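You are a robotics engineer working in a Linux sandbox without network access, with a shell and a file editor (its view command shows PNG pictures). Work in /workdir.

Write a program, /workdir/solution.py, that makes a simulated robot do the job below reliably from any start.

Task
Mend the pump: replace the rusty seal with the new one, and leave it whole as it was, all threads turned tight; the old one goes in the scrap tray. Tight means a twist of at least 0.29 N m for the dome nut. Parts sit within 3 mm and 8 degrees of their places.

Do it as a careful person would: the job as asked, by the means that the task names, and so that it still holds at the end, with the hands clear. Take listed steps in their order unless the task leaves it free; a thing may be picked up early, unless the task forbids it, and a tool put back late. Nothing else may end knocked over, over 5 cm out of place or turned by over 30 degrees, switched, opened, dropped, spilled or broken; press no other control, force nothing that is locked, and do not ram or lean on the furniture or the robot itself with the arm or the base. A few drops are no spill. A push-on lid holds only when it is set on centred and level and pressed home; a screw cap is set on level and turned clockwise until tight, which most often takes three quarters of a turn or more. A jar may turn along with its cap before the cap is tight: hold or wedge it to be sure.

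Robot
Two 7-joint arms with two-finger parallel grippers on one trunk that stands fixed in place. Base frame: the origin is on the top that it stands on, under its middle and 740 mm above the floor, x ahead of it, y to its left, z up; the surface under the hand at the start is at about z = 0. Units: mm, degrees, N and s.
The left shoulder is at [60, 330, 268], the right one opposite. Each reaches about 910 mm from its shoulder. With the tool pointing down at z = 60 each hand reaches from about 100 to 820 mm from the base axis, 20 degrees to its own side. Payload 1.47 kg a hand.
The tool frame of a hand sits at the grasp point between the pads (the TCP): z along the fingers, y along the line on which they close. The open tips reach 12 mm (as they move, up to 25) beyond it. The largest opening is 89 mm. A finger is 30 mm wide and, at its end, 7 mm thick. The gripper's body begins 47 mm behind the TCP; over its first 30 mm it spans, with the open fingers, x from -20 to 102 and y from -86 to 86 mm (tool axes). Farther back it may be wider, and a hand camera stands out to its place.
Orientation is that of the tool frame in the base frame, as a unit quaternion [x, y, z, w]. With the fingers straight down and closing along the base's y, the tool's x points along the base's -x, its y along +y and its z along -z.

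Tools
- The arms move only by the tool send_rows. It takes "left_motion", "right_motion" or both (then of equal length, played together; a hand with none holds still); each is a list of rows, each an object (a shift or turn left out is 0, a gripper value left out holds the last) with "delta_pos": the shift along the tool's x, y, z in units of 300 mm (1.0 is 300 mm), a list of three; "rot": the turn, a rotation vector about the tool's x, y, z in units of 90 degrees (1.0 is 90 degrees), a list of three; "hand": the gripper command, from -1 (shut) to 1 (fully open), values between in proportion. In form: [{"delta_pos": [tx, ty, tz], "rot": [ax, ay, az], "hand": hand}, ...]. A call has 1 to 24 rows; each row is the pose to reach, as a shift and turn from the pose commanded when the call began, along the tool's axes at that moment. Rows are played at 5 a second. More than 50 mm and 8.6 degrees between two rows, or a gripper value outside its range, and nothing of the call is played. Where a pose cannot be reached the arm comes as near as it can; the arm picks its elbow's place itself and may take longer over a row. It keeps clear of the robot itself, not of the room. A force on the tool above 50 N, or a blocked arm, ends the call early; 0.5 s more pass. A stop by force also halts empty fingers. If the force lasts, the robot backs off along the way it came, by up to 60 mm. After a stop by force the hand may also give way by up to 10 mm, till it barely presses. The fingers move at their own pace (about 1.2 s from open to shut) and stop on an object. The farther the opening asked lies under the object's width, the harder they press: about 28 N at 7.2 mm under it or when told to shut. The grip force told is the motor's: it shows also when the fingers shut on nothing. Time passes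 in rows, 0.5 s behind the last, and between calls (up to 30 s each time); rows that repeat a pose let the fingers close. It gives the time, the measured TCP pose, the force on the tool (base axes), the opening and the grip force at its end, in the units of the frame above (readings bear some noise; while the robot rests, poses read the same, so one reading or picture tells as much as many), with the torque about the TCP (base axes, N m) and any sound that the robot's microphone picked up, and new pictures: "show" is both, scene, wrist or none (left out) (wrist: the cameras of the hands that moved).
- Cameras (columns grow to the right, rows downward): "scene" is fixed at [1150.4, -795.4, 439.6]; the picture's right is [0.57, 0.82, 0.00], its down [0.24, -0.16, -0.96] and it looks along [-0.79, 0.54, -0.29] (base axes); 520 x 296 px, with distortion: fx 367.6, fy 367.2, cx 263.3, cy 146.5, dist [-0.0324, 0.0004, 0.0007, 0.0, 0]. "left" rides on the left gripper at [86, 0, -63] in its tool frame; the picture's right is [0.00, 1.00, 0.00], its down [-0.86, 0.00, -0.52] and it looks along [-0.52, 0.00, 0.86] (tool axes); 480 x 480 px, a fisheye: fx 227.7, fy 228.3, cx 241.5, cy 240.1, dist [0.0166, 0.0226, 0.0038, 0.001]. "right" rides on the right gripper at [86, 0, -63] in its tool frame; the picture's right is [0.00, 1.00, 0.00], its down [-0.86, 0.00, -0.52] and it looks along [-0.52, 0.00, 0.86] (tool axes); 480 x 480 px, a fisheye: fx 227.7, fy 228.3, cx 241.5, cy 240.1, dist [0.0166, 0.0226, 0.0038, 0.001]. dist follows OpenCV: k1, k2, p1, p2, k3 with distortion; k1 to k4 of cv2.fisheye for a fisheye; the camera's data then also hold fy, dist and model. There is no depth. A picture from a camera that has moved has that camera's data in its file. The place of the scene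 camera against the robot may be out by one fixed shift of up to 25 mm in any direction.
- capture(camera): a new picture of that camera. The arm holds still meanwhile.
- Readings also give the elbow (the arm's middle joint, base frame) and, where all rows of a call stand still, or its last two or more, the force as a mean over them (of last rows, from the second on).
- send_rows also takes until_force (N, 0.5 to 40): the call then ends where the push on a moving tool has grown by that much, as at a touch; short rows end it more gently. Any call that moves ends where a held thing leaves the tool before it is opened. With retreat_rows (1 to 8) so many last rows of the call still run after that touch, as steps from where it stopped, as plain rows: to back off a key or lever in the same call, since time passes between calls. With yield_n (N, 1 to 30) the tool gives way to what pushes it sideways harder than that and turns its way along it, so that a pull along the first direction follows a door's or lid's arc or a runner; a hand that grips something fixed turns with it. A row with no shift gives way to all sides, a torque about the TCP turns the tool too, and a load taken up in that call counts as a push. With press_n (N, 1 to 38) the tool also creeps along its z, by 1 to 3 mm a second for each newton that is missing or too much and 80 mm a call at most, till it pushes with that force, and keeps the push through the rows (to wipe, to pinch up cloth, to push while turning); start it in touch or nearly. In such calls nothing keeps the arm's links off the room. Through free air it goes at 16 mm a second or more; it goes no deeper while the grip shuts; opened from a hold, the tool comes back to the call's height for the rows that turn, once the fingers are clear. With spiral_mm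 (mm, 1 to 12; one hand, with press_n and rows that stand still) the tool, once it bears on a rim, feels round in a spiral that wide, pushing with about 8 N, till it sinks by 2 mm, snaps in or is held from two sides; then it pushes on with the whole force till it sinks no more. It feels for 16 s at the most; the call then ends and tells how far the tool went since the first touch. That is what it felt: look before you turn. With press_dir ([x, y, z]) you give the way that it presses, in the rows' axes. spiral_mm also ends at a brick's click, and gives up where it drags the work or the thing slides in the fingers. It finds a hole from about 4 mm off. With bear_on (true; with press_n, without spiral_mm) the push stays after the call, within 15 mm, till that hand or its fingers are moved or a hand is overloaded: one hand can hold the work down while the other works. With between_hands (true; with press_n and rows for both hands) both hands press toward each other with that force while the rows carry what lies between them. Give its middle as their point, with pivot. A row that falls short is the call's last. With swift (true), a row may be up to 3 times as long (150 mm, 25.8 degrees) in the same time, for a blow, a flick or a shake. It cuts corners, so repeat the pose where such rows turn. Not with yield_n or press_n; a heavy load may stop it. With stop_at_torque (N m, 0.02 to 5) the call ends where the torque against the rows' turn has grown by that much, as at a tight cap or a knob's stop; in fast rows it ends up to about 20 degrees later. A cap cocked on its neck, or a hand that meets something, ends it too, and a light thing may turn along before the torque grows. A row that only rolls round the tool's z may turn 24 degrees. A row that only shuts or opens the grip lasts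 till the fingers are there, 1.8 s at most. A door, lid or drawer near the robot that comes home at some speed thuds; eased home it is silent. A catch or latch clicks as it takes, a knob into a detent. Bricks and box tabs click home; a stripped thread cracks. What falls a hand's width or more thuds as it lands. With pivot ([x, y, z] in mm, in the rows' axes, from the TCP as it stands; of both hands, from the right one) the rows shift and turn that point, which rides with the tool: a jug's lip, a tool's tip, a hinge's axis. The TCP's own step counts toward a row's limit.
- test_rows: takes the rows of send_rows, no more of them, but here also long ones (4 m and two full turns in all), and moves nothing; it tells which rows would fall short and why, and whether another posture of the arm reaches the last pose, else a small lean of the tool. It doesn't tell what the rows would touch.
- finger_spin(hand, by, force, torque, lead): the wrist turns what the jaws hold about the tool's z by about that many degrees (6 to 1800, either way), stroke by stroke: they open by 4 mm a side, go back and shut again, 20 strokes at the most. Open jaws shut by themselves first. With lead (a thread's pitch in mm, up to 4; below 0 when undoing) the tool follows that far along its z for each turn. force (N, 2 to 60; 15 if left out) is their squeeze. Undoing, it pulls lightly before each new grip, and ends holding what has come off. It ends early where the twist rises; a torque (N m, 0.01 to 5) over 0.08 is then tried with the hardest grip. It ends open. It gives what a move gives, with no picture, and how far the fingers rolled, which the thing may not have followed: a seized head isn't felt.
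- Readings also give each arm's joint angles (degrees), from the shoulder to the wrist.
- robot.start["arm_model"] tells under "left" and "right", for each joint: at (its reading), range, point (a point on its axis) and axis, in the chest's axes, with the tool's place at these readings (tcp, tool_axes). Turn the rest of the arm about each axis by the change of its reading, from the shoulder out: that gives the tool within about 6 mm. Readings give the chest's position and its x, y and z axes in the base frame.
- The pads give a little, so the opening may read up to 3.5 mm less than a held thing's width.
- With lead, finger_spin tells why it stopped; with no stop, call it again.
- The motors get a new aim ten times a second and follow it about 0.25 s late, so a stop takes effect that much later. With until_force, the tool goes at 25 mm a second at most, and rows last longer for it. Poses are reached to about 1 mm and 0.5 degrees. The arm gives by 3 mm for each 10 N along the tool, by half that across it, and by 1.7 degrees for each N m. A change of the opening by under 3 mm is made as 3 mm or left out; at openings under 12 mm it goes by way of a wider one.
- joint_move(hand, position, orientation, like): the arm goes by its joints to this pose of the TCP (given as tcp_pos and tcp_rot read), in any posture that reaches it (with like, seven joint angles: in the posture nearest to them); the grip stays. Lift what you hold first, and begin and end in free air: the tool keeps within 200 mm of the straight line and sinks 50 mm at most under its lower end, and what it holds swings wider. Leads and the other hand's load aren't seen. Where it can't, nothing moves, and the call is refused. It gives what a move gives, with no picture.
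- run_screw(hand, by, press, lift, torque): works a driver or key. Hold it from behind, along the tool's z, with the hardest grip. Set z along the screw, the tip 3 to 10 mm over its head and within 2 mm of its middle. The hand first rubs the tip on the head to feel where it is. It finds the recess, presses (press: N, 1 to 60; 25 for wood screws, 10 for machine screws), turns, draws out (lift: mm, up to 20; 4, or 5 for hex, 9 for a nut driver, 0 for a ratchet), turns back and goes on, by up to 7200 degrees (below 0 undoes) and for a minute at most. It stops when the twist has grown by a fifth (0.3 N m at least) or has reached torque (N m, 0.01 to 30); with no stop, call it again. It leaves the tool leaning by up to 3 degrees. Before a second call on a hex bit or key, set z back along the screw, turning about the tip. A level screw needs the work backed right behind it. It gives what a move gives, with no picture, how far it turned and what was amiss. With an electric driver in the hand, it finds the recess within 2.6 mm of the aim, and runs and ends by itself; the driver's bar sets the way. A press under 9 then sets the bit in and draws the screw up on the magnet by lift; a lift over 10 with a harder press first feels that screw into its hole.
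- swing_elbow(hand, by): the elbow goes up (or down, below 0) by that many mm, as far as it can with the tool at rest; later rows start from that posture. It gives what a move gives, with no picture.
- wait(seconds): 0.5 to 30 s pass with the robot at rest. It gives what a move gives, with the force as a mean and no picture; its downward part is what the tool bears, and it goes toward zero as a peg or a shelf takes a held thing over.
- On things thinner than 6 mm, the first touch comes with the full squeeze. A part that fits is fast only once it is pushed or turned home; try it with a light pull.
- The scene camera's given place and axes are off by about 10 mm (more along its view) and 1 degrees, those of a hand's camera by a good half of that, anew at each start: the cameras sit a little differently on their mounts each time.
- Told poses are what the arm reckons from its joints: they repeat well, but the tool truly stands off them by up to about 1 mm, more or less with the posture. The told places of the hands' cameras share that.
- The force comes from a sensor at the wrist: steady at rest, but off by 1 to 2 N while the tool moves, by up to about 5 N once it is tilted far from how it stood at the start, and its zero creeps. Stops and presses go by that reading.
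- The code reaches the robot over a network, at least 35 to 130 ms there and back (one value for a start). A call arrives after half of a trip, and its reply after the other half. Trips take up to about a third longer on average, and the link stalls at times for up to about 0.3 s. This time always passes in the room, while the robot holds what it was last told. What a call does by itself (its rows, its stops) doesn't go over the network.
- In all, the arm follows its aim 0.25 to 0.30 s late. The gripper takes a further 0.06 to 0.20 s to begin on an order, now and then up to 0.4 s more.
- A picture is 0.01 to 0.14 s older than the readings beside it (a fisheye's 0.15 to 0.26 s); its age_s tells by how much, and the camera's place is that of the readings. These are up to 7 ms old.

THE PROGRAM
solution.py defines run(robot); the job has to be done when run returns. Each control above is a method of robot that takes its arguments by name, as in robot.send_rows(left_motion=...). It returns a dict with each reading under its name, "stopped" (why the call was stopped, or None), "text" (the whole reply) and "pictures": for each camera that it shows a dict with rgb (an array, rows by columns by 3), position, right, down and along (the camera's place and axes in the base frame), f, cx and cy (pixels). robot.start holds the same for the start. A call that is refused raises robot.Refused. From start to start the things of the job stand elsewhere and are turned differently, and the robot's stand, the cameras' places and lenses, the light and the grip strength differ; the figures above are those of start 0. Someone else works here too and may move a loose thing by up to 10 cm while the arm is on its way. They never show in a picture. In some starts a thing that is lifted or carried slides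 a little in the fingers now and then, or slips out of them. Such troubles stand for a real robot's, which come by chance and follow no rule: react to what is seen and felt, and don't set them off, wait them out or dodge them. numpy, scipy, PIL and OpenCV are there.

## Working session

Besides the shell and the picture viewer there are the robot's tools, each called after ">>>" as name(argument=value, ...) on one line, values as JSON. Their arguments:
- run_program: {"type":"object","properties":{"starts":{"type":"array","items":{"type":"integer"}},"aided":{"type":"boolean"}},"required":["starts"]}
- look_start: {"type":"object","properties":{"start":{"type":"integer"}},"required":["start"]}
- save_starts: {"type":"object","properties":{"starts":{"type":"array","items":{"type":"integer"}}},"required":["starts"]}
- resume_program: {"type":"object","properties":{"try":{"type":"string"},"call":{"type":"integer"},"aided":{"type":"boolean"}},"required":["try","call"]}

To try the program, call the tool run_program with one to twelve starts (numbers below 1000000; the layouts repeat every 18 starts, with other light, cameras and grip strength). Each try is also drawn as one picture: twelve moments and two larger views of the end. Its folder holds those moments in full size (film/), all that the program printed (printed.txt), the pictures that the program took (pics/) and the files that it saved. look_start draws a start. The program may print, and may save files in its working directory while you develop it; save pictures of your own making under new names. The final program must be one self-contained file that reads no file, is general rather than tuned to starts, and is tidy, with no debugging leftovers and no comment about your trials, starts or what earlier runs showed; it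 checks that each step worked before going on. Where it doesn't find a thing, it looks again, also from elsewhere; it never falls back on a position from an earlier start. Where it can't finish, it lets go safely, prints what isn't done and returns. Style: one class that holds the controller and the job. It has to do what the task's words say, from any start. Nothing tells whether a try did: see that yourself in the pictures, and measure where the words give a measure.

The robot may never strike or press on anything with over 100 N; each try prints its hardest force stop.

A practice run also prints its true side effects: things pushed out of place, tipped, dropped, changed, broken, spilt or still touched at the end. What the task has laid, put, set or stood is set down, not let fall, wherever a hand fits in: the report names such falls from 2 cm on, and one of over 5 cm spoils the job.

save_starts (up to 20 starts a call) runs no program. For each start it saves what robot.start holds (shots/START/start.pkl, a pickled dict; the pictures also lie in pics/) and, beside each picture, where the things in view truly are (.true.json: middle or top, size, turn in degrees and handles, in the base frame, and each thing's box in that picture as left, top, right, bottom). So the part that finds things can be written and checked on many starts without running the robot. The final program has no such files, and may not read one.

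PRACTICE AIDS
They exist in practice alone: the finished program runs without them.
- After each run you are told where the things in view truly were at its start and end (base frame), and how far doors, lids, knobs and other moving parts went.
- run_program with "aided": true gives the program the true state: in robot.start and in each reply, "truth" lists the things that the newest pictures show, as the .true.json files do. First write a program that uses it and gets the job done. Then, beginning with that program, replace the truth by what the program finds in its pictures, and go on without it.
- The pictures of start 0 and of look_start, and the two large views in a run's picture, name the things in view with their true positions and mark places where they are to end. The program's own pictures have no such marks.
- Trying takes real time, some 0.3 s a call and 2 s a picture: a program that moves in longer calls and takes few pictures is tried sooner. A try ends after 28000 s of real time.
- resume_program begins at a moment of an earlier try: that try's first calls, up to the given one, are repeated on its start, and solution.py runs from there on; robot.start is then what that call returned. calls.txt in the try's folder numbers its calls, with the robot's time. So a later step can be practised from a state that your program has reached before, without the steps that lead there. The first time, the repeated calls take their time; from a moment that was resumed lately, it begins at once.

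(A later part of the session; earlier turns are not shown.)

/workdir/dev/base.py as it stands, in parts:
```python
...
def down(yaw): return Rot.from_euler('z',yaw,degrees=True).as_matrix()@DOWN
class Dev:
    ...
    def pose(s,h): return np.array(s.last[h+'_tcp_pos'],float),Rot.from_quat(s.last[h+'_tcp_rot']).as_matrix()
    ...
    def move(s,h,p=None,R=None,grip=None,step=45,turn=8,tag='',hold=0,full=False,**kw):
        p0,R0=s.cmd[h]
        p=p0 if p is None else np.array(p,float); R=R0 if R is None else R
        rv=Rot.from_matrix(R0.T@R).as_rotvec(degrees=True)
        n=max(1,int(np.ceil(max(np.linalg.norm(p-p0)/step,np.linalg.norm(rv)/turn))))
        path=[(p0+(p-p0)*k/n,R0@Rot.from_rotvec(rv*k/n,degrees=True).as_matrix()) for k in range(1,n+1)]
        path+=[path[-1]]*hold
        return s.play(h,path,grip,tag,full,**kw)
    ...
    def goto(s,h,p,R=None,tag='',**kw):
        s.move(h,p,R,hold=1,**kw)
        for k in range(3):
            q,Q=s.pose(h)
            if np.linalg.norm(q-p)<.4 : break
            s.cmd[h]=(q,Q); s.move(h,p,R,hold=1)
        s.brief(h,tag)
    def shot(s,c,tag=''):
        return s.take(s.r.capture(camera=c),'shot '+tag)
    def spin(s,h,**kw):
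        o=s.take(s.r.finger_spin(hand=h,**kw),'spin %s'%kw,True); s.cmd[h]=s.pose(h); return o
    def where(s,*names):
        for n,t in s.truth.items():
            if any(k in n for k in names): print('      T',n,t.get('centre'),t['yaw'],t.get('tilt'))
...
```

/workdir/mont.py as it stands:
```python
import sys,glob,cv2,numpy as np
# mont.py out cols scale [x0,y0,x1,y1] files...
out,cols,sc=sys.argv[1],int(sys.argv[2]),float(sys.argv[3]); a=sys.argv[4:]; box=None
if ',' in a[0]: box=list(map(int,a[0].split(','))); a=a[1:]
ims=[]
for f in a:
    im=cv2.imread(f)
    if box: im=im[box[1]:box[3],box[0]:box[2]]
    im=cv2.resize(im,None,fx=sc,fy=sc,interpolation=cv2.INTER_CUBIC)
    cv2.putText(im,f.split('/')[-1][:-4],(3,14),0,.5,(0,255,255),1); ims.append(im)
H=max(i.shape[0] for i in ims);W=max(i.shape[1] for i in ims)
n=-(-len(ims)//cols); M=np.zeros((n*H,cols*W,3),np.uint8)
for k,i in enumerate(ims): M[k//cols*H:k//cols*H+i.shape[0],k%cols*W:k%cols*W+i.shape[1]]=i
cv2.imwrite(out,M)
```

```bash
cd /workdir && cat shots/0/pics/000_scene.true.json | python3 -c "
import json,sys
d=json.load(sys.stdin)
print({k:v for k,v in d.items() if k!='things'})
for t in d['things']: print(t)
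"; cat runs/004_start0/printed.txt | head -80; cat runs/004_start0/calls.txt | head -80
```

```text
{'time_s': 0.0}
{'name': 'new seal', 'centre': [390.0, -75.0, 9.0], 'size': [33.0, 33.0, 18.0], 'yaw': -23.0, 'tilt': 0, 'foot_top_z': [0.0, 18.0], 'box': [299, 183, 310, 192]}
{'name': 'impeller', 'centre': [389.0, -247.0, 133.0], 'size': [56.0, 56.0, 18.0], 'yaw': 135.0, 'tilt': 0, 'foot_top_z': [124.0, 142.0], 'box': [248, 154, 270, 165]}
{'name': 'dome nut', 'centre': [389.0, -247.0, 152.0], 'size': [20.0, 17.0, 20.0], 'yaw': 135.0, 'tilt': 0, 'foot_top_z': [142.0, 162.0], 'box': [256, 148, 262, 157]}
{'name': 'rusty seal', 'centre': [389.0, -247.0, 115.0], 'size': [33.0, 33.0, 18.0], 'yaw': 135.0, 'tilt': 0, 'foot_top_z': [106.0, 124.0], 'box': [253, 165, 265, 170]}
{'name': 'scrap tray', 'top': [537.0, -481.0, 4.0], 'size': [128.0, 98.0], 'yaw': 135.0}
{'name': 'leaflet', 'centre': [340.0, -646.0, 133.0], 'size': [420.0, 193.0, 265.0], 'yaw': 136.0, 'tilt': 0, 'foot_top_z': [0.0, 265.0], 'box': [-3, 106, 179, 296]}
{'name': 'spares board', 'centre': [198.0, -85.0, 6.0], 'size': [150.0, 190.0, 12.0], 'yaw': 135.0, 'tilt': 0, 'foot_top_z': [0.0, 12.0], 'box': [235, 161, 295, 182]}
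{'name': 'coolant pump', 'centre': [389.0, -247.0, 76.0], 'size': [150.0, 150.0, 152.0], 'yaw': 135.0, 'tilt': 0, 'foot_top_z': [0.0, 152.0], 'box': [227, 164, 288, 217]}
   ! ['fingers rolled: -360.0', 'strokes: 3', 'stopped: it has come off its thread and is still held']
lift nut t 216.5 p [389.1, -246.8, 215.7] cmd [ 389. -247.  215.] F [0.2, 0.3, -0.2] T [-0.06, 0.03, 0.0] w 16.8 28.0 j [33.7, -25.9, -17.6, 142.7, -8.7, 62.6, 1.9] stop None
      T dome nut [389.0, -247.0, 200.0] 20.0 1
turn t 219.0 p [388.9, -246.5, 215.8] cmd [ 389. -247.  215.] F [0.1, 0.4, -0.3] T [-0.07, 0.03, -0.01] w 16.8 28.0 j [22.5, -25.0, -7.6, 143.0, -3.5, 61.9, 62.2] stop None
carry t 220.9 p [239.2, -59.7, 216.1] cmd [240. -60. 215.] F [0.2, 0.3, -0.4] T [-0.06, 0.03, 0.0] w 16.8 27.6 j [37.4, -29.6, 17.0, 145.4, 9.5, 63.3, 92.8] stop None
      T dome nut [239.0, -60.0, 201.0] -45.0 1
down t 222.4 p [239.5, -59.4, 51.2] cmd [240. -60.  50.] F [-0.2, 0.1, -0.3] T [-0.02, -0.02, 0.0] w 16.8 27.8 j [33.9, -6.8, 23.5, 158.5, 6.1, 27.7, 96.6] stop None
## touch t: 224.7 | right_tcp_pos: [239.8, -59.3, 37.9] | right_tcp_rot: [0.925, -0.381, 0.0, -0.001] | right_force: [0.1, 0.5, 0.0] | right_ft_torque: [-0.1, 0.01, 0.0] | right_gripper_width: 16.8 | right_gripper_force: 27.9 | right_joint angles: [33.2, -3.7, 23.9, 158.7, 3.9, 24.6, 98.3] | right joints allow a turn about the tool's z of: [80.0, -270.0] | stopped in row 9 (right hand): the force on the tool changed by as much as was asked; the commanded pose now lies on the row's line, as far along as the tool got
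touch t 224.7 p [239.8, -59.3, 37.9] cmd [239.8 -59.3  37.9] F [0.1, 0.5, 0.0] T [-0.1, 0.01, 0.0] w 16.8 27.9 j [33.2, -3.7, 23.9, 158.7, 3.9, 24.6, 98.3] stop stopped in row 9 (right hand): the force on the tool changed by as much as was asked; the commanded pose now lies on the row's line, as far along as the tool got
      T dome nut [239.0, -60.0, 22.0] -45.0 1
open t 226.6 p [239.8, -59.3, 37.7] cmd [239.8 -59.3  37.9] F [0.1, 0.4, -0.1] T [-0.07, 0.02, 0.0] w 40.6 0.0 j [33.2, -3.7, 23.9, 158.7, 3.9, 24.5, 98.3] stop None
up t 227.6 p [239.8, -60.8, 90.6] cmd [240. -60.  90.] F [0.1, 0.5, 0.1] T [-0.1, 0.02, 0.0] w 40.6 0.1 j [34.9, -15.1, 22.6, 157.2, 9.8, 37.0, 93.7] stop None
      T dome nut [239.0, -61.0, 22.0] -45.0 0
 t 228.9 p [240.4, -60.4, 214.6] cmd [240. -60. 215.] F [0.1, 0.3, 0.0] T [-0.07, 0.02, 0.0] w 75.3 0.0 j [35.1, -30.0, 19.0, 145.7, 10.6, 63.0, 91.6] stop None
 t 230.9 p [388.4, -248.6, 214.4] cmd [ 389. -247.  215.] F [0.2, 0.2, 0.3] T [-0.06, 0.03, 0.0] w 75.3 0.1 j [20.4, -25.1, -6.0, 143.3, -2.6, 61.7, 61.1] stop None
 t 231.7 p [388.3, -247.7, 179.7] cmd [ 389. -247.  180.] F [0.2, 0.1, -0.3] T [-0.04, 0.03, 0.0] w 75.3 0.0 j [20.2, -22.4, -6.0, 147.2, -2.6, 55.2, 61.0] stop None
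 t 233.0 p [388.2, -247.7, 147.6] cmd [ 389.  -247.   147.5] F [0.2, 0.4, 0.1] T [-0.07, 0.04, 0.01] w 75.3 0.0 j [20.0, -19.2, -6.0, 150.4, -2.5, 48.7, 60.8] stop None
## grip imp t: 235.1 | right_tcp_pos: [389.2, -246.7, 148.0] | right_tcp_rot: [0.924, -0.383, 0.001, -0.001] | right_force: [2.1, 4.3, 0.4] | right_mean force: [1.5, 2.98, 0.27] | right_ft_torque: [0.11, -0.03, -0.07] | right_gripper_width: 56.2 | right_gripper_force: 27.7 | right_joint angles: [20.0, -19.1, -5.8, 150.3, -2.5, 48.6, 61.1] | right joints allow a turn about the tool's z of: [120.0, -280.0]
grip imp t 235.1 p [389.2, -246.7, 148.0] cmd [ 389.  -247.   147.5] F [2.1, 4.3, 0.4] T [0.11, -0.03, -0.07] w 56.2 27.7 j [20.0, -19.1, -5.8, 150.3, -2.5, 48.6, 61.1] stop None
lift imp t 236.3 p [389.2, -246.7, 148.0] cmd [ 389. -247.  149.] F [4.1, 4.8, -4.1] T [0.13, -0.09, -0.08] w 56.2 27.5 j [20.0, -19.1, -5.8, 150.3, -2.5, 48.6, 61.1] stop None
lift imp t 237.6 p [389.2, -246.7, 148.0] cmd [ 389. -247.  151.] F [5.2, 3.2, -7.8] T [0.14, -0.16, -0.02] w 56.2 28.0 j [20.0, -19.1, -5.8, 150.3, -2.5, 48.6, 61.1] stop None
lift imp t 238.8 p [389.1, -246.8, 148.1] cmd [ 389. -247.  154.] F [8.9, 4.1, -14.4] T [0.1, -0.12, 0.0] w 56.2 27.6 j [20.0, -19.0, -5.7, 150.1, -2.6, 48.9, 61.2] stop None
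lift imp t 240.2 p [388.9, -246.8, 149.4] cmd [ 389. -247.  158.] F [12.5, 6.1, -21.1] T [0.04, -0.13, -0.03] w 56.2 28.2 j [20.0, -19.1, -5.6, 149.9, -2.7, 49.3, 61.3] stop None
lift imp t 241.8 p [388.3, -246.0, 155.5] cmd [ 389. -247.  165.] F [11.2, 9.2, -21.5] T [0.06, -0.09, -0.04] w 56.2 27.3 j [20.0, -19.8, -5.5, 149.3, -2.5, 50.7, 61.2] stop None
   ! ['stopped in row 4 (right hand): the held thing left the tool; the commanded pose is now the measured one']
lift imp t 243.2 p [388.1, -247.7, 171.8] cmd [ 388.1 -247.7  171.8] F [0.1, 0.4, -0.1] T [-0.06, 0.02, 0.0] w 30.8 0.9 j [19.8, -21.8, -5.6, 148.2, -2.5, 53.5, 61.0] stop stopped in row 4 (right hand): the held thing left the tool; the commanded pose is now the measured one
lift imp t 244.8 p [389.0, -246.8, 172.9] cmd [ 389. -247.  180.] F [8.8, 3.2, -13.9] T [0.02, -0.13, 0.0] w 9.8 28.7 j [19.8, -21.7, -5.4, 147.8, -2.4, 53.7, 61.1] stop None
   ! ['stopped in row 3 (right hand): the held thing left the tool; the commanded pose is now the measured one']
lift imp t 245.8 p [388.7, -247.7, 188.1] cmd [ 388.7 -247.7  188.1] F [0.1, 0.2, 0.0] T [-0.04, 0.03, 0.0] w 0.0 23.1 j [19.7, -23.1, -5.3, 146.3, -2.5, 56.6, 61.0] stop stopped in row 3 (right hand): the held thing left the tool; the commanded pose is now the measured one
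      T impeller [389.0, -247.0, 134.0] 135.0 2
      T rusty seal [389.0, -247.0, 115.0] 135.0 0
   ! ['the right upper arm leant on something, up to 41 N', 'hardest press of base, trunk or arm so far: 33 N', 'stops so far: 1', 'stopped in row 6 (right hand): the arm was blocked (upper arm on something outside); the commanded pose is now the measured one']
carry t 248.6 p [202.8, -118.0, 196.5] cmd [ 202.8 -118.   196.5] F [0.1, 0.2, 0.0] T [-0.05, 0.01, -0.01] w 0.0 23.0 j [35.9, -45.3, 18.6, 157.6, 13.4, 67.1, 89.1] stop stopped in row 6 (right hand): the arm was blocked (upper arm on something outside); the commanded pose is now the measured one
   ! ['hardest press of base, trunk or arm so far: 33 N', 'stops so far: 1']
down t 250.1 p [170.1, -110.2, 47.6] cmd [ 170. -110.   48.] F [0.1, 0.3, -0.1] T [-0.07, 0.03, 0.01] w 0.0 22.5 j [39.7, -23.8, 31.1, 172.5, 23.7, 30.8, 93.1] stop None
## touch t: 252.2 | right_tcp_pos: [170.1, -109.9, 37.3] | right_tcp_rot: [0.923, -0.385, 0.001, 0.001] | right_force: [0.3, 0.3, 0.1] | right_ft_torque: [-0.06, 0.03, 0.0] | right_gripper_width: 0.0 | right_gripper_force: 22.3 | right_joint angles: [39.2, -20.5, 31.9, 172.9, 23.8, 26.8, 93.2] | right joints allow a turn about the tool's z of: [80.0, -330.0] | hardest press of base, trunk or arm so far: 33 N | stops so far: 1 | stopped in row 8 (right hand): the force on the tool changed by as much as was asked; the commanded pose now lies on the row's line, as far along as the tool got
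touch t 252.2 p [170.1, -109.9, 37.3] cmd [ 170.1 -109.9   37.3] F [0.3, 0.3, 0.1] T [-0.06, 0.03, 0.0] w 0.0 22.3 j [39.2, -20.5, 31.9, 172.9, 23.8, 26.8, 93.2] stop stopped in row 8 (right hand): the force on the tool changed by as much as was asked; the commanded pose now lies on the row's line, as far along as the tool got
      T impeller [389.0, -247.0, 134.0] 135.0 2
   ! ['hardest press of base, trunk or arm so far: 33 N', 'stops so far: 1']
open t 254.6 p [169.9, -110.1, 37.3] cmd [ 170.1 -109.9   37.3] F [0.1, 0.1, 0.1] T [-0.04, 0.02, 0.0] w 80.0 0.0 j [39.4, -20.6, 31.6, 173.1, 24.0, 26.7, 92.6] stop None
   ! ['hardest press of base, trunk or arm so far: 33 N', 'stops so far: 1']
up t 255.7 p [169.4, -110.7, 89.2] cmd [ 170. -110.   90.] F [0.0, 0.8, -0.3] T [-0.13, 0.02, -0.01] w 80.0 0.0 j [40.9, -35.8, 28.0, 170.9, 23.2, 43.9, 92.0] stop None
      T impeller [389.0, -247.0, 134.0] 135.0 2
   ! ['the right upper arm leant on something, up to 38 N', 'hardest press of base, trunk or arm so far: 33 N', 'stops so far: 2', 'stopped in row 3 (right hand): the arm was blocked (upper arm on something outside); the commanded pose is now the measured one']
 t 257.0 p [169.7, -109.0, 161.2] cmd [ 169.7 -109.   161.2] F [0.3, 0.2, -0.1] T [-0.05, 0.04, 0.0] w 55.4 0.0 j [39.9, -47.1, 23.5, 163.8, 19.5, 61.9, 91.9] stop stopped in row 3 (right hand): the arm was blocked (upper arm on something outside); the commanded pose is now the measured one
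   ! ['hardest press of base, trunk or arm so far: 33 N', 'stops so far: 2']
 t 259.6 p [388.7, -246.6, 216.1] cmd [ 389. -247.  215.] F [0.2, 0.2, -0.1] T [-0.05, 0.03, 0.0] w 55.4 0.1 j [16.5, -25.0, -2.1, 143.0, -0.8, 61.8, 59.8] stop None
   ! ['hardest press of base, trunk or arm so far: 33 N', 'stops so far: 2']
 t 261.2 p [389.2, -246.9, 180.9] cmd [ 389. -247.  180.] F [0.1, 0.1, 0.1] T [-0.04, 0.02, 0.0] w 55.4 0.0 j [16.3, -22.3, -2.1, 147.0, -0.7, 55.1, 59.6] stop None
   ! ['hardest press of base, trunk or arm so far: 33 N', 'stops so far: 3, the hardest at 56 N', 'stopped in row 4 (right hand): the force on the tool passed its limit at 56 N (the readings are from after the stop); the commanded pose is now the measured one']
 t 262.6 p [391.3, -247.1, 153.3] cmd [ 391.3 -247.1  153.3] F [3.2, 3.7, 2.5] T [-0.16, 0.1, 0.03] w 58.1 0.1 j [15.7, -18.1, -1.4, 148.2, -1.3, 51.1, 60.3] stop stopped in row 4 (right hand): the force on the tool passed its limit at 56 N (the readings are from after the stop); the commanded pose is now the measured one
## grip seal t: 264.9 | right_tcp_pos: [391.9, -249.0, 163.4] | right_tcp_rot: [0.923, -0.385, -0.002, 0.003] | right_force: [-6.7, -5.3, 5.6] | right_mean force: [-0.14, 4.7, 11.28] | right_ft_torque: [-0.12, 0.11, 0.03] | right_gripper_width: 21.1 | right_gripper_force: 21.6 | right_joint angles: [15.6, -19.8, -1.8, 147.9, -0.9, 52.2, 59.7] | right joints allow a turn about the tool's z of: [160.0, -280.0] | hardest press of base, trunk or arm so far: 33 N | stops so far: 3, the hardest at 56 N | stopped in row 3 (right hand): the held thing left the tool; the commanded pose is now the measured one
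grip seal t 264.9 p [391.9, -249.0, 163.4] cmd [ 391.9 -249.   163.4] F [-6.7, -5.3, 5.6] T [-0.12, 0.11, 0.03] w 21.1 21.6 j [15.6, -19.8, -1.8, 147.9, -0.9, 52.2, 59.7] stop stopped in row 3 (right hand): the held thing left the tool; the commanded pose is now the measured one
   ! ['hardest press of base, trunk or arm so far: 33 N', 'stops so far: 4, the hardest at 58 N', 'stopped in row 8 (right hand): the force on the tool passed its limit at 58 N (the readings are from after the stop); the commanded pose is now the measured one']
lift seal t 266.9 p [391.9, -248.9, 163.3] cmd [ 391.9 -248.9  163.3] F [-0.3, 0.3, 1.3] T [-0.08, 0.06, 0.02] w 21.1 27.8 j [15.3, -20.0, -1.5, 148.1, -1.0, 52.0, 59.9] stop stopped in row 8 (right hand): the force on the tool passed its limit at 58 N (the readings are from after the stop); the commanded pose is now the measured one
   ! ['hardest press of base, trunk or arm so far: 33 N', 'stops so far: 5, the hardest at 58 N', 'stopped in row 9 (right hand): the force on the tool passed its limit at 58 N (the readings are from after the stop); the commanded pose is now the measured one']
lift seal t 269.2 p [391.9, -248.9, 163.2] cmd [ 391.9 -248.9  163.2] F [-0.7, -0.2, 1.3] T [-0.04, 0.0, -0.01] w 21.1 28.2 j [15.1, -20.0, -1.2, 148.1, -0.9, 52.0, 59.8] stop stopped in row 9 (right hand): the force on the tool passed its limit at 58 N (the readings are from after the stop); the commanded pose is now the measured one
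   ! ['hardest press of base, trunk or arm so far: 33 N', 'stops so far: 6, the hardest at 58 N', 'stopped in row 9 (right hand): the force on the tool passed its limit at 54 N (the readings are from after the stop); the commanded pose is now the measured one']
lift seal t 271.5 p [391.9, -248.9, 163.2] cmd [ 391.9 -248.9  163.2] F [-0.4, -0.6, 0.5] T [0.0, 0.02, 0.0] w 21.1 27.7 j [14.9, -20.0, -1.0, 148.1, -0.8, 52.0, 59.8] stop stopped in row 9 (right hand): the force on the tool passed its limit at 54 N (the readings are from after the stop); the commanded pose is now the measured one
   ! ['hardest press of base, trunk or arm so far: 33 N', 'stops so far: 7, the hardest at 58 N', 'stopped in row 10 (right hand): the force on the tool passed its limit at 54 N (the readings are from after the stop); the commanded pose is now the measured one']
lift seal t 273.9 p [391.9, -248.9, 163.2] cmd [ 391.9 -248.9  163.2] F [-0.4, -0.6, 0.3] T [0.0, -0.04, -0.02] w 21.1 28.1 j [14.7, -20.0, -0.8, 148.2, -0.7, 52.0, 59.7] stop stopped in row 10 (right hand): the force on the tool passed its limit at 54 N (the readings are from after the stop); the commanded pose is now the measured one
   ! ['hardest press of base, trunk or arm so far: 33 N', 'stops so far: 8, the hardest at 58 N', 'stopped in row 9 (right hand): the force on the tool passed its limit at 52 N (the readings are from after the stop); the commanded pose is now the measured one']
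lift seal t 276.3 p [391.9, -248.9, 163.2] cmd [ 391.9 -248.9  163.2] F [-0.4, -0.5, 0.2] T [0.0, -0.02, -0.01] w 21.1 28.1 j [14.4, -20.0, -0.6, 148.2, -0.6, 51.9, 59.6] stop stopped in row 9 (right hand): the force on the tool passed its limit at 52 N (the readings are from after the stop); the commanded pose is now the measured one
   ! ['hardest press of base, trunk or arm so far: 33 N', 'stops so far: 8, the hardest at 58 N']
lift seal t 278.7 p [391.9, -248.8, 163.2] cmd [ 389. -247.  144.] F [-15.7, -10.4, 39.7] T [-0.19, 0.54, 0.08] w 21.1 27.9 j [14.4, -19.9, -0.5, 148.2, -0.6, 51.8, 59.6] stop None
   ! ['hardest press of base, trunk or arm so far: 33 N', 'stops so far: 8, the hardest at 58 N']
lift seal t 280.1 p [391.9, -248.8, 163.2] cmd [ 389. -247.  148.] F [-12.3, -9.6, 33.2] T [-0.11, 0.42, 0.09] w 21.1 27.7 j [14.4, -20.0, -0.5, 148.2, -0.6, 51.8, 59.6] stop None
   ! ['hardest press of base, trunk or arm so far: 33 N', 'stops so far: 8, the hardest at 58 N']
lift seal t 281.5 p [391.9, -248.8, 163.2] cmd [ 389. -247.  154.] F [-5.2, -7.8, 19.9] T [-0.07, 0.26, 0.07] w 21.1 28.0 j [14.3, -20.0, -0.5, 148.3, -0.6, 51.8, 59.6] stop None
   ! ['hardest press of base, trunk or arm so far: 33 N', 'stops so far: 8, the hardest at 58 N']
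lift seal t 283.1 p [391.9, -248.8, 163.2] cmd [ 389. -247.  162.] F [4.2, -5.1, 2.3] T [-0.07, 0.04, 0.06] w 21.1 27.5 j [14.3, -20.1, -0.4, 148.4, -0.6, 51.7, 59.7] stop None
   ! ['hardest press of base, trunk or arm so far: 33 N', 'stops so far: 8, the hardest at 58 N']
lift seal t 285.0 p [390.2, -247.7, 170.5] cmd [ 389. -247.  172.] F [3.9, -0.8, -3.6] T [-0.1, -0.03, 0.01] w 9.8 27.9 j [14.3, -20.9, -0.1, 147.7, -0.6, 53.4, 59.9] stop None
   ! ['hardest press of base, trunk or arm so far: 33 N', 'stops so far: 8, the hardest at 58 N', 'stopped in row 7 (right hand): the held thing left the tool; the commanded pose is now the measured one']
lift seal t 286.6 p [389.0, -246.8, 184.4] cmd [ 389.  -246.8  184.4] F [0.2, 0.1, 0.1] T [-0.03, 0.04, 0.0] w 0.0 22.7 j [14.4, -22.3, 0.0, 146.3, -0.4, 56.2, 59.9] stop stopped in row 7 (right hand): the held thing left the tool; the commanded pose is now the measured one
   ! ['hardest press of base, trunk or arm so far: 33 N', 'stops so far: 8, the hardest at 58 N']
lift seal t 288.8 p [388.7, -246.9, 200.2] cmd [ 389. -247.  200.] F [0.0, 0.2, 0.0] T [-0.03, 0.01, -0.01] w 0.0 22.9 j [14.3, -23.6, 0.1, 144.6, -0.3, 59.2, 59.8] stop None
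      T rusty seal [389.0, -247.0, 115.0] 135.0 0
   ! ['hardest press of base, trunk or arm so far: 33 N', 'stops so far: 8, the hardest at 58 N']
carry t 290.9 p [536.7, -481.6, 199.9] cmd [ 537. -481.  200.] F [0.0, 0.3, 0.2] T [-0.07, 0.02, 0.0] w 0.0 22.5 j [0.0, 7.8, -18.5, 112.7, 2.9, 60.2, 25.1] stop None
1 1.9 s send_rows
2 6.0 s send_rows
3 7.6 s send_rows
4 8.8 s send_rows
5 8.9 s capture
6 11.4 s send_rows
7 11.4 s capture
8 12.7 s send_rows
9 13.9 s send_rows
10 15.1 s send_rows
11 16.3 s send_rows
12 17.7 s send_rows
13 19.1 s send_rows
14 19.1 s capture
15 44.4 s finger_spin
16 44.4 s capture
17 78.5 s finger_spin
18 78.5 s capture
19 112.5 s finger_spin
20 112.6 s capture
21 146.3 s finger_spin
22 146.4 s capture
23 180.4 s finger_spin
24 180.5 s capture
25 212.5 s finger_spin
26 216.5 s send_rows
27 216.5 s capture
28 219.0 s send_rows
29 220.9 s send_rows
30 221.0 s capture
31 222.4 s send_rows
32 224.7 s send_rows
33 224.8 s capture
34 226.6 s send_rows
35 227.6 s send_rows
36 227.7 s capture
37 228.9 s send_rows
38 230.9 s send_rows
39 231.7 s send_rows
40 231.8 s capture
41 233.0 s send_rows
42 235.1 s send_rows
43 235.1 s capture
44 236.3 s send_rows
45 237.6 s send_rows
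46 238.8 s send_rows
47 240.2 s send_rows
48 241.8 s send_rows
49 243.2 s send_rows
50 244.8 s send_rows
51 245.8 s send_rows
52 245.9 s capture
53 248.6 s send_rows
54 250.1 s send_rows
55 252.2 s send_rows
56 252.2 s capture
57 254.6 s send_rows
58 255.7 s send_rows
59 255.7 s capture
60 257.0 s send_rows
61 259.6 s send_rows
62 261.2 s send_rows
63 261.3 s capture
64 262.6 s send_rows
65 262.7 s capture
66 264.9 s send_rows
67 264.9 s capture
68 266.9 s send_rows
69 269.2 s send_rows
70 271.5 s send_rows
71 273.9 s send_rows
72 276.3 s send_rows
73 278.7 s send_rows
74 280.1 s send_rows
75 281.5 s send_rows
76 283.1 s send_rows
77 285.0 s send_rows
78 286.6 s send_rows
79 288.8 s send_rows
80 288.8 s capture
```

View /workdir/start0/pics/000_scene.png

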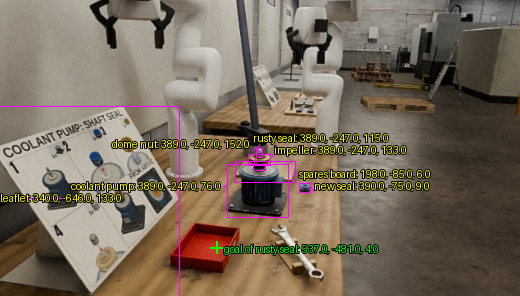

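```bash
cd /workdir && cat runs/003_start0/printed.txt | cut -c1-700 | head -60; cat runs/003_start0/calls.txt; cat runs/012_start1/printed.txt | tail -30
```

```text
left away t 1.9 p [249.9, 200.1, 390.3] cmd [250. 200. 390.] F [0.3, -0.2, -0.3] T [0.03, 0.03, 0.0] w 88.9 0.0 j [41.3, -45.9, -3.7, 127.3, -2.6, 98.5, -141.6] stop None
above t 6.0 p [388.5, -246.4, 400.2] cmd [ 389. -247.  400.] F [0.1, 0.2, 0.3] T [-0.02, 0.01, 0.0] w 88.9 0.0 j [-9.8, -26.5, 17.4, 112.5, 7.3, 92.9, 51.2] stop None
above t 7.6 p [388.6, -246.7, 199.3] cmd [ 389. -247.  200.] F [0.0, 0.0, -0.3] T [0.0, 0.03, 0.0] w 29.6 0.1 j [-8.1, -25.4, 20.6, 144.7, 10.1, 59.7, 50.6] stop None
low t 8.8 p [388.6, -247.1, 169.1] cmd [ 389. -247.  169.] F [0.0, -0.1, 0.0] T [0.01, 0.0, 0.0] w 29.6 0.0 j [-8.0, -22.8, 21.5, 148.1, 10.2, 53.6, 50.9] stop None
## shut t: 11.4 | right_tcp_pos: [389.0, -246.8, 169.2] | right_tcp_rot: [0.924, -0.383, 0.001, -0.001] | right_force: [2.2, 1.9, 0.1] | right_mean force: [1.07, 1.13, 0.12] | right_ft_torque: [0.01, 0.02, 0.0] | right_gripper_width: 16.8 | right_gripper_force: 27.8 | right_joint angles: [-8.0, -22.8, 21.5, 148.1, 10.2, 53.5, 50.9] | right joints allow a turn about the tool's z of: [170.0, -240.0]
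shut t 11.4 p [389.0, -246.8, 169.2] cmd [ 389. -247.  169.] F [2.2, 1.9, 0.1] T [0.01, 0.02, 0.0] w 16.8 27.8 j [-8.0, -22.8, 21.5, 148.1, 10.2, 53.5, 50.9] stop None
turn t 12.7 p [389.1, -247.0, 169.2] cmd [ 389. -247.  169.] F [0.4, 0.4, 0.5] T [-0.05, 0.01, -0.38] w 17.2 27.9 j [-7.6, -22.7, 21.1, 148.1, 10.1, 53.5, 48.5] stop None
turn t 13.9 p [389.1, -247.1, 169.2] cmd [ 389. -247.  169.] F [-0.1, 0.1, 0.3] T [-0.1, -0.04, -0.27] w 17.2 28.3 j [-7.0, -22.6, 20.5, 148.1, 9.8, 53.4, 45.4] stop None
turn t 15.1 p [389.1, -247.1, 169.2] cmd [ 389. -247.  169.] F [0.2, 0.4, 0.1] T [-0.05, 0.02, -0.07] w 17.2 28.1 j [-6.5, -22.6, 20.0, 148.2, 9.6, 53.4, 42.8] stop None
turn t 16.3 p [389.1, -247.1, 169.2] cmd [ 389. -247.  169.] F [0.0, -0.2, 0.3] T [0.07, 0.03, -0.15] w 17.2 27.9 j [-5.9, -22.5, 19.5, 148.2, 9.3, 53.4, 39.7] stop None
turn t 17.7 p [389.1, -247.1, 169.3] cmd [ 389. -247.  169.] F [0.2, 0.3, 0.2] T [0.02, 0.04, -0.08] w 17.2 27.6 j [-5.4, -22.4, 18.9, 148.2, 9.0, 53.3, 36.8] stop None
turn t 19.1 p [389.1, -247.2, 169.3] cmd [ 389. -247.  169.] F [0.1, 0.3, 0.3] T [-0.04, 0.05, 0.02] w 17.2 28.0 j [-4.9, -22.4, 18.4, 148.2, 8.8, 53.3, 33.9] stop None
      T impeller [389.0, -247.0, 133.0] 135.0 0
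      T dome nut [389.0, -247.0, 152.0] 151.0 0
## spin {'by': -360, 'force': 30, 'torque': 1.0, 'lead': -1.5} t: 44.4 | right_tcp_pos: [389.1, -246.6, 170.4] | right_tcp_rot: [0.233, 0.973, 0.0, 0.0] | right_force: [0.1, 0.0, -0.1] | right_mean force: [0.16, -0.05, 0.01] | right_ft_torque: [-0.01, 0.02, 0.0] | right_gripper_width: 26.5 | right_gripper_force: 0.1 | right_joint angles: [60.4, -29.5, -43.9, 147.0, -23.9, 57.4, -119.3] | fingers rolled: -360.0 | strokes: 3
      T impeller [389.0, -247.0, 133.0] 135.0 0
      T dome nut [389.0, -247.0, 153.0] 153.0 0
## spin {'by': -360, 'force': 30, 'torque': 1.0, 'lead': -1.5} t: 78.5 | right_tcp_pos: [389.6, -247.1, 171.6] | right_tcp_rot: [0.231, 0.973, -0.003, 0.0] | right_force: [0.0, 0.2, -0.2] | right_mean force: [0.08, 0.07, -0.22] | right_ft_torque: [-0.03, 0.0, 0.0] | right_gripper_width: 26.5 | right_gripper_force: 0.0 | right_joint angles: [60.3, -29.2, -43.7, 146.8, -23.8, 57.8, -119.5] | fingers rolled: -360.0 | strokes: 3
      T impeller [389.0, -247.0, 133.0] 135.0 0
      T dome nut [389.0, -247.0, 155.0] 153.0 0
## spin {'by': -360, 'force': 30, 'torque': 1.0, 'lead': -1.5} t: 112.5 | right_tcp_pos: [390.2, -246.9, 172.6] | right_tcp_rot: [0.227, 0.974, -0.004, 0.004] | right_force: [0.2, 0.2, 0.1] | right_mean force: [0.13, 0.17, 0.11] | right_ft_torque: [-0.04, 0.03, 0.0] | right_gripper_width: 26.5 | right_gripper_force: 0.1 | right_joint angles: [60.0, -29.3, -43.3, 146.8, -24.1, 57.7, -119.7] | fingers rolled: -360.0 | strokes: 3
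      T impeller [389.0, -247.0, 133.0] 135.0 0
      T dome nut [389.0, -247.0, 156.0] 153.0 0
## spin {'by': -360, 'force': 30, 'torque': 1.0, 'lead': -1.5} t: 146.3 | right_tcp_pos: [389.1, -246.6, 174.3] | right_tcp_rot: [0.225, 0.974, -0.003, 0.007] | right_force: [0.2, 0.5, 0.1] | right_mean force: [0.18, 0.37, 0.13] | right_ft_torque: [-0.09, 0.03, 0.0] | right_gripper_width: 26.5 | right_gripper_force: 0.0 | right_joint angles: [59.6, -29.9, -42.6, 147.1, -24.5, 57.8, -119.5] | fingers rolled: -360.0 | strokes: 3
      T impeller [389.0, -247.0, 133.0] 135.0 0
      T dome nut [389.0, -247.0, 158.0] 154.0 0
## spin {'by': -360, 'force': 30, 'torque': 1.0, 'lead': -1.5} t: 180.4 | right_tcp_pos: [389.2, -247.1, 175.1] | right_tcp_rot: [0.223, 0.975, -0.002, 0.01] | right_force: [0.3, 0.4, 0.2] | right_mean force: [0.27, 0.4, 0.13] | right_ft_torque: [-0.07, 0.04, 0.0] | right_gripper_width: 26.5 | right_gripper_force: 0.0 | right_joint angles: [59.8, -30.4, -42.7, 147.2, -25.0, 57.8, -119.3] | fingers rolled: -360.0 | strokes: 3
      T impeller [389.0, -247.0, 133.0] 135.0 0
      T dome nut [389.0, -247.0, 159.0] 154.0 0
## spin {'by': -360, 'force': 30, 'torque': 1.0, 'lead': -1.5} t: 212.5 | right_tcp_pos: [389.0, -247.3, 180.9] | right_tcp_rot: [0.217, 0.976, -0.001, 0.01] | right_force: [0.2, 0.4, -0.2] | right_ft_torque: [-0.09, 0.04, 0.0] | right_gripper_width: 16.8 | right_gripper_force: 27.9 | right_joint angles: [60.4, -31.5, -42.9, 146.7, -25.4, 59.1, -119.6] | fingers rolled: -360.0 | strokes: 3 | stopped: it has come off its thread and is still held
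      T impeller [389.0, -247.0, 133.0] 135.0 0
      T dome nut [389.0, -248.0, 165.0] 155.0 0
1 1.9 s send_rows
2 6.0 s send_rows
3 7.6 s send_rows
4 8.8 s send_rows
5 8.9 s capture
6 11.4 s send_rows
7 11.4 s capture
8 12.7 s send_rows
9 13.9 s send_rows
10 15.1 s send_rows
11 16.3 s send_rows
12 17.7 s send_rows
13 19.1 s send_rows
14 19.1 s capture
15 44.4 s finger_spin
16 44.4 s capture
17 78.5 s finger_spin
18 78.5 s capture
19 112.5 s finger_spin
20 112.6 s capture
21 146.3 s finger_spin
22 146.4 s capture
23 180.4 s finger_spin
24 180.5 s capture
25 212.5 s finger_spin
26 212.5 s capture
   ! ['stops so far: 1, the hardest at 50 N']
   ! ['stops so far: 1, the hardest at 50 N']
   ! ['stops so far: 1, the hardest at 50 N']
   ! ['stops so far: 1, the hardest at 50 N']
   ! ['stops so far: 1, the hardest at 50 N']
   ! ['stops so far: 1, the hardest at 50 N']
grip nut [388.7, -248.4, 168.8] c [ 389.  -247.   168.5] F [-1.0, -1.8, -0.1] T [0.05, 0.17, -0.02] w 16.8 
   ! ['stops so far: 1, the hardest at 50 N']
tighten 1 [388.7, -248.3, 168.9] c [ 389.  -247.   168.5] F [-1.2, -3.5, 0.5] T [-0.02, 0.05, 0.25] w 17.2 
   ! ['stops so far: 1, the hardest at 50 N']
tighten 2 [388.6, -248.1, 168.9] c [ 389.  -247.   168.5] F [-0.8, -3.6, 0.2] T [-0.02, 0.03, 0.33] w 17.2 
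   ! ['stops so far: 1, the hardest at 50 N']
tighten 3 [388.6, -248.2, 168.9] c [ 389.  -247.   168.5] F [-1.2, -2.8, 0.4] T [-0.08, -0.03, 0.34] w 17.6 
   ! ['stops so far: 1, the hardest at 50 N']
tighten 4 [388.6, -248.2, 168.9] c [ 389.  -247.   168.5] F [-0.7, -0.6, 0.5] T [-0.01, -0.03, 0.29] w 17.6 
   ! ['stops so far: 1, the hardest at 50 N']
tighten 5 [388.6, -248.2, 168.9] c [ 389.  -247.   168.5] F [0.3, -0.2, 0.5] T [0.04, -0.07, 0.29] w 18.0 
   ! ['stops so far: 1, the hardest at 50 N']
tighten 6 [388.5, -247.9, 168.6] c [ 389.  -247.   168.5] F [0.3, -0.4, 0.2] T [0.01, 0.01, 0.35] w 18.0 
   ! ['stops so far: 1, the hardest at 50 N']
tighten 7 [388.5, -247.9, 168.6] c [ 389.  -247.   168.5] F [-0.8, -0.5, 1.1] T [0.02, 0.13, 0.29] w 18.4 
   ! ['stops so far: 1, the hardest at 50 N']
tighten 8 [388.6, -248.0, 168.6] c [ 389.  -247.   168.5] F [-2.7, -0.3, 0.4] T [0.1, -0.12, 0.24] w 18.4 
   ! ['stops so far: 1, the hardest at 50 N']
tighten 9 [388.7, -248.1, 168.6] c [ 389.  -247.   168.5] F [-1.1, -2.6, -0.1] T [0.0, -0.06, 0.23] w 18.8 
   ! ['stops so far: 1, the hardest at 50 N']
tighten 10 [388.6, -247.9, 168.6] c [ 389.  -247.   168.5] F [-0.6, -2.0, 0.4] T [-0.02, 0.03, 0.26] w 18.8 
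   ! ['stops so far: 1, the hardest at 50 N']
tighten 11 [388.6, -248.0, 168.6] c [ 389.  -247.   168.5] F [-0.1, -0.5, 0.2] T [0.04, -0.12, 0.2] w 18.8 
      T dome nut [389.0, -248.0, 152.0] 134.0 0
```

```bash
cd /workdir && cat > dev/e12.py <<'EOF'
def exp(d):
    h='right'; c=np.array([389.,-247]); 
    def at(z): return np.array([c[0],c[1],z])
    d.move(h,d.pose(h)[0]+[0,0,15],step=5,tag='lift')
    d.move(h,R=down(180),tag='turn')
    d.goto(h,at(192),down(180),tag='over'); d.shot(h); d.where('nut')
    d.move(h,at(170),until_force=3,step=2,tag='touch',full=True); d.shot(h); d.where('nut')
    for k in range(9):
        o=d.spin(h,by=360,force=30,torque=0.4,lead=1.5); o2=d.shot(h); d.where('nut','imp')
        if k==0: print(o2['truth'])
        if 'stopped:' in o['text']: break
    d.goto(h,at(169),down(135),grip=35)
    d.shot(h); d.where('nut')
    o=d.spin(h,by=60,force=60,torque=0.6,lead=1.5); d.shot(h); d.where('nut','imp')
    o=d.spin(h,by=60,force=60,torque=1.0,lead=1.5); d.shot(h); d.where('nut','imp')
EOF
cat dev/base.py dev/e12.py > solution.py
```

```text
(no output)
```

>>> resume_program(try="003_start0", call=25, aided=true)

```text
start 0: the program ran to its end; ended at 442 s after 30 calls; force stops 0; side effects: none; picture: runs/013_start0/film.png
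truly, at the start (base frame, mm): new seal middle [390.0, -75.0, 9.0], turned -23.0 degrees; impeller middle [389.0, -247.0, 133.0], turned 135.0 degrees; dome nut middle [389.0, -247.0, 152.0], turned 135.0 degrees; rusty seal middle [389.0, -247.0, 115.0], turned 135.0 degrees; scrap tray top [537.0, -481.0, 4.0], turned 135.0 degrees; leaflet middle [340.0, -646.0, 133.0], turned 136.0 degrees; spares board middle [198.0, -85.0, 6.0], turned 135.0 degrees; coolant pump middle [389.0, -247.0, 76.0], turned 135.0 degrees
truly, at the end (base frame, mm): new seal middle [390.0, -75.0, 9.0], turned -23.0 degrees; impeller middle [389.0, -247.0, 133.0], turned 135.0 degrees; dome nut middle [389.0, -247.0, 152.0], turned -27.0 degrees; rusty seal middle [389.0, -247.0, 115.0], turned 135.0 degrees; scrap tray top [537.0, -481.0, 4.0], turned 135.0 degrees; coolant pump middle [389.0, -247.0, 76.0], turned 135.0 degrees; spares board middle [198.0, -85.0, 6.0], turned 135.0 degrees; pump spanner middle [665.0, -340.0, 25.0], turned 166.0 degrees; scrap tray middle [537.0, -481.0, 14.0], turned 135.0 degrees; spanner rest middle [665.0, -340.0, 11.0], turned 166.0 degrees; leaflet middle [340.0, -646.0, 133.0], turned 136.0 degrees
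16, 0.05, -0.1] | right_ft_torque: [0.0, 0.02, 0.0] | right_gripper_width: 26.5 | right_gripper_force: 0.1 | right_joint angles: [-35.4, -32.0, 47.0, 147.7, 27.5, 57.6, 172.5] | fingers rolled: 360.0 | strokes: 3
      T impeller [389.0, -247.0, 133.0] 135.0 0
      T dome nut [389.0, -247.0, 153.0] -1.0 0
## spin {'by': 360, 'force': 30, 'torque': 0.4, 'lead': 1.5} t: 384.6 | right_tcp_pos: [389.7, -247.0, 167.8] | right_tcp_rot: [0.011, 1.0, 0.002, 0.007] | right_force: [-0.1, 0.1, 0.0] | right_mean force: [0.06, 0.02, 0.03] | right_ft_torque: [-0.03, 0.0, 0.0] | right_gripper_width: 26.5 | right_gripper_force: 0.1 | right_joint angles: [-35.6, -31.7, 47.3, 147.7, 27.6, 57.3, 172.8] | fingers rolled: 360.0 | strokes: 3
      T impeller [389.0, -247.0, 133.0] 135.0 0
      T dome nut [389.0, -247.0, 152.0] 0.0 0
## spin {'by': 360, 'force': 30, 'torque': 0.4, 'lead': 1.5} t: 423.0 | right_tcp_pos: [389.4, -246.8, 167.8] | right_tcp_rot: [0.71, -0.705, 0.001, -0.006] | right_force: [-0.1, 0.0, 0.1] | right_mean force: [0.07, -0.04, 0.34] | right_ft_torque: [-0.03, 0.0, 0.0] | right_gripper_width: 26.5 | right_gripper_force: 0.1 | right_joint angles: [-16.3, -24.5, 29.3, 148.4, 15.1, 53.6, 91.4] | fingers rolled: 229.0 | strokes: 4 | stopped: the twist at the wrist rose to the torque asked for
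      T impeller [389.0, -247.0, 133.0] 135.0 0
      T dome nut [389.0, -247.0, 152.0] -27.0 0
      T dome nut [389.0, -247.0, 152.0] -27.0 0
## spin {'by': 60, 'force': 60, 'torque': 0.6, 'lead': 1.5} t: 435.0 | right_tcp_pos: [389.9, -247.2, 168.3] | right_tcp_rot: [-0.609, 0.793, 0.0, -0.002] | right_force: [0.0, 0.1, 0.3] | right_mean force: [0.17, 0.12, 0.28] | right_ft_torque: [-0.02, 0.01, -0.01] | right_gripper_width: 29.2 | right_gripper_force: 0.1 | right_joint angles: [-16.4, -23.7, 29.5, 147.5, 14.0, 54.5, 107.8] | fingers rolled: 60.0 | strokes: 1
      T impeller [389.0, -247.0, 133.0] 135.0 0
      T dome nut [389.0, -247.0, 152.0] -27.0 0
## spin {'by': 60, 'force': 60, 'torque': 1.0, 'lead': 1.5} t: 441.6 | right_tcp_pos: [389.8, -247.1, 167.7] | right_tcp_rot: [-0.132, 0.991, 0.001, 0.0] | right_force: [-0.1, -0.1, 0.2] | right_mean force: [-0.09, -0.04, 0.19] | right_ft_torque: [-0.01, 0.0, 0.0] | right_gripper_width: 29.2 | right_gripper_force: 0.0 | right_joint angles: [-27.1, -26.9, 39.5, 147.4, 20.5, 55.7, 162.1] | fingers rolled: 60.0 | strokes: 1
      T impeller [389.0, -247.0, 133.0] 135.0 0
      T dome nut [389.0, -247.0, 152.0] -27.0 0
```

```bash
cd /workdir && cat runs/013_start0/printed.txt | sed 's/right_joint angles: \[[^]]*\]//' | cut -c1-900; python3 mont.py tmp.png 4 1.0 120,100,360,400 $(ls runs/013_start0/pics/*right.png | tail -12)
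```

```text
   ! ['fingers rolled: -360.0', 'strokes: 3', 'stopped: it has come off its thread and is still held']
lift [388.7, -246.9, 196.1] c [ 389.1 -247.2  195.8] F [0.1, 0.2, -0.2] T [-0.04, 0.01, 0.0] w 16.8 
turn [389.2, -247.0, 195.9] c [ 389.1 -247.2  195.8] F [0.0, 0.1, -0.1] T [-0.03, 0.0, 0.01] w 16.8 
over [389.3, -247.1, 191.8] c [ 389. -247.  192.] F [0.1, 0.3, -0.1] T [-0.06, 0.01, 0.0] w 16.8 
      T dome nut [389.0, -247.0, 176.0] 0.0 1
## touch t: 222.9 | right_tcp_pos: [389.4, -247.3, 176.3] | right_tcp_rot: [1.0, -0.003, 0.001, -0.001] | right_force: [0.6, 0.3, 0.2] | right_ft_torque: [-0.12, 0.06, 0.0] | right_gripper_width: 16.8 | right_gripper_force: 28.0 |  | right joints allow a turn about the tool's z of: [210.0, -240.0] | stopped in row 10 (right hand): the force on the tool changed by as much as was asked; the commanded pose now lies on the row's line, as far along as the tool got
touch [389.4, -247.3, 176.3] c [ 389.4 -247.3  176.3] F [0.6, 0.3, 0.2] T [-0.12, 0.06, 0.0] w 16.8 ight hand): the force on the tool changed by as mu
      T dome nut [389.0, -247.0, 161.0] 0.0 0
## spin {'by': 360, 'force': 30, 'torque': 0.4, 'lead': 1.5} t: 242.5 | right_tcp_pos: [389.1, -247.3, 175.6] | right_tcp_rot: [0.004, 1.0, 0.003, -0.001] | right_force: [0.2, 0.3, 0.0] | right_mean force: [0.23, 0.28, -0.48] | right_ft_torque: [-0.06, 0.03, 0.01] | right_gripper_width: 26.5 | right_gripper_force: 0.1 |  | fingers rolled: 360.0 | strokes: 3
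      T impeller [389.0, -247.0, 133.0] 135.0 0
      T dome nut [389.0, -247.0, 159.0] -1.0 0
[{'name': 'new seal', 'centre': [390.0, -75.0, 9.0], 'size': [33.0, 33.0, 18.0], 'yaw': -23.0, 'tilt': 0, 'foot_top_z': [0.0, 18.0]}, {'name': 'impeller', 'centre': [389.0, -247.0, 133.0], 'size': [56.0, 56.0, 18.0], 'yaw': 135.0, 'tilt': 0, 'foot_top_z': [124.0, 142.0]}, {'name': 'dome nut', 'centre': [389.0, -247.0, 159.0], 'size': [20.0, 17.0, 20.0], 'yaw': -1.0, 'tilt': 0, 'foot_top_z': [149.0, 169.0]}, {'name': 'rusty seal', 'centre': [389.0, -247.0, 115.0], 'size': [33.0, 33.0, 18.0], 'yaw': 135.0, 'tilt': 0, 'foot_top_z': [106.0, 124.0]}, {'name': 'scrap tray', 'top': [537.0, -481.0, 4.0], 'size': [128.0, 98.0], 'yaw': 135.0}, {'name': 'coolant pump', 'centre': [389.0, -247.0, 76.0], 'size': [150.0, 150.0, 152.0], 'yaw': 135.0, 'tilt': 0, 'foot_top_z': [0.0, 152.0]}, {'name': 'spares board', 'centre': [198.0, -85.0, 6.0], 'size': [150.0, 190.0, 12.0], 'yaw': 135.0, 'tilt': 0, 'foo
## spin {'by': 360, 'force': 30, 'torque': 0.4, 'lead': 1.5} t: 271.1 | right_tcp_pos: [389.0, -247.5, 173.9] | right_tcp_rot: [0.004, 1.0, 0.004, 0.002] | right_force: [0.1, 0.1, 0.0] | right_mean force: [0.15, 0.17, -0.09] | right_ft_torque: [-0.03, 0.03, 0.0] | right_gripper_width: 26.5 | right_gripper_force: 0.0 |  | fingers rolled: 360.0 | strokes: 3
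      T impeller [389.0, -247.0, 133.0] 135.0 0
      T dome nut [389.0, -247.0, 158.0] 0.0 0
## spin {'by': 360, 'force': 30, 'torque': 0.4, 'lead': 1.5} t: 299.6 | right_tcp_pos: [389.0, -247.3, 171.8] | right_tcp_rot: [0.004, 1.0, 0.005, 0.005] | right_force: [0.2, 0.0, 0.0] | right_mean force: [0.05, 0.02, 0.02] | right_ft_torque: [-0.02, 0.03, 0.0] | right_gripper_width: 26.5 | right_gripper_force: 0.2 |  | fingers rolled: 360.0 | strokes: 3
      T impeller [389.0, -247.0, 133.0] 135.0 0
      T dome nut [389.0, -247.0, 156.0] -1.0 0
## spin {'by': 360, 'force': 30, 'torque': 0.4, 'lead': 1.5} t: 327.7 | right_tcp_pos: [389.3, -247.5, 170.9] | right_tcp_rot: [0.004, 1.0, 0.004, 0.008] | right_force: [0.1, -0.1, 0.2] | right_mean force: [0.12, -0.05, 0.08] | right_ft_torque: [0.0, 0.03, -0.01] | right_gripper_width: 26.5 | right_gripper_force: 0.0 |  | fingers rolled: 360.0 | strokes: 3
      T impeller [389.0, -247.0, 133.0] 135.0 0
      T dome nut [389.0, -247.0, 155.0] -1.0 0
## spin {'by': 360, 'force': 30, 'torque': 0.4, 'lead': 1.5} t: 355.8 | right_tcp_pos: [389.1, -247.4, 169.4] | right_tcp_rot: [0.007, 1.0, 0.003, 0.008] | right_force: [0.1, 0.0, 0.0] | right_mean force: [0.16, 0.05, -0.1] | right_ft_torque: [0.0, 0.02, 0.0] | right_gripper_width: 26.5 | right_gripper_force: 0.1 |  | fingers rolled: 360.0 | strokes: 3
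      T impeller [389.0, -247.0, 133.0] 135.0 0
      T dome nut [389.0, -247.0, 153.0] -1.0 0
## spin {'by': 360, 'force': 30, 'torque': 0.4, 'lead': 1.5} t: 384.6 | right_tcp_pos: [389.7, -247.0, 167.8] | right_tcp_rot: [0.011, 1.0, 0.002, 0.007] | right_force: [-0.1, 0.1, 0.0] | right_mean force: [0.06, 0.02, 0.03] | right_ft_torque: [-0.03, 0.0, 0.0] | right_gripper_width: 26.5 | right_gripper_force: 0.1 |  | fingers rolled: 360.0 | strokes: 3
      T impeller [389.0, -247.0, 133.0] 135.0 0
      T dome nut [389.0, -247.0, 152.0] 0.0 0
## spin {'by': 360, 'force': 30, 'torque': 0.4, 'lead': 1.5} t: 423.0 | right_tcp_pos: [389.4, -246.8, 167.8] | right_tcp_rot: [0.71, -0.705, 0.001, -0.006] | right_force: [-0.1, 0.0, 0.1] | right_mean force: [0.07, -0.04, 0.34] | right_ft_torque: [-0.03, 0.0, 0.0] | right_gripper_width: 26.5 | right_gripper_force: 0.1 |  | fingers rolled: 229.0 | strokes: 4 | stopped: the twist at the wrist rose to the torque asked for
      T impeller [389.0, -247.0, 133.0] 135.0 0
      T dome nut [389.0, -247.0, 152.0] -27.0 0
      T dome nut [389.0, -247.0, 152.0] -27.0 0
## spin {'by': 60, 'force': 60, 'torque': 0.6, 'lead': 1.5} t: 435.0 | right_tcp_pos: [389.9, -247.2, 168.3] | right_tcp_rot: [-0.609, 0.793, 0.0, -0.002] | right_force: [0.0, 0.1, 0.3] | right_mean force: [0.17, 0.12, 0.28] | right_ft_torque: [-0.02, 0.01, -0.01] | right_gripper_width: 29.2 | right_gripper_force: 0.1 |  | fingers rolled: 60.0 | strokes: 1
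      T impeller [389.0, -247.0, 133.0] 135.0 0
      T dome nut [389.0, -247.0, 152.0] -27.0 0
## spin {'by': 60, 'force': 60, 'torque': 1.0, 'lead': 1.5} t: 441.6 | right_tcp_pos: [389.8, -247.1, 167.7] | right_tcp_rot: [-0.132, 0.991, 0.001, 0.0] | right_force: [-0.1, -0.1, 0.2] | right_mean force: [-0.09, -0.04, 0.19] | right_ft_torque: [-0.01, 0.0, 0.0] | right_gripper_width: 29.2 | right_gripper_force: 0.0 |  | fingers rolled: 60.0 | strokes: 1
      T impeller [389.0, -247.0, 133.0] 135.0 0
      T dome nut [389.0, -247.0, 152.0] -27.0 0
```

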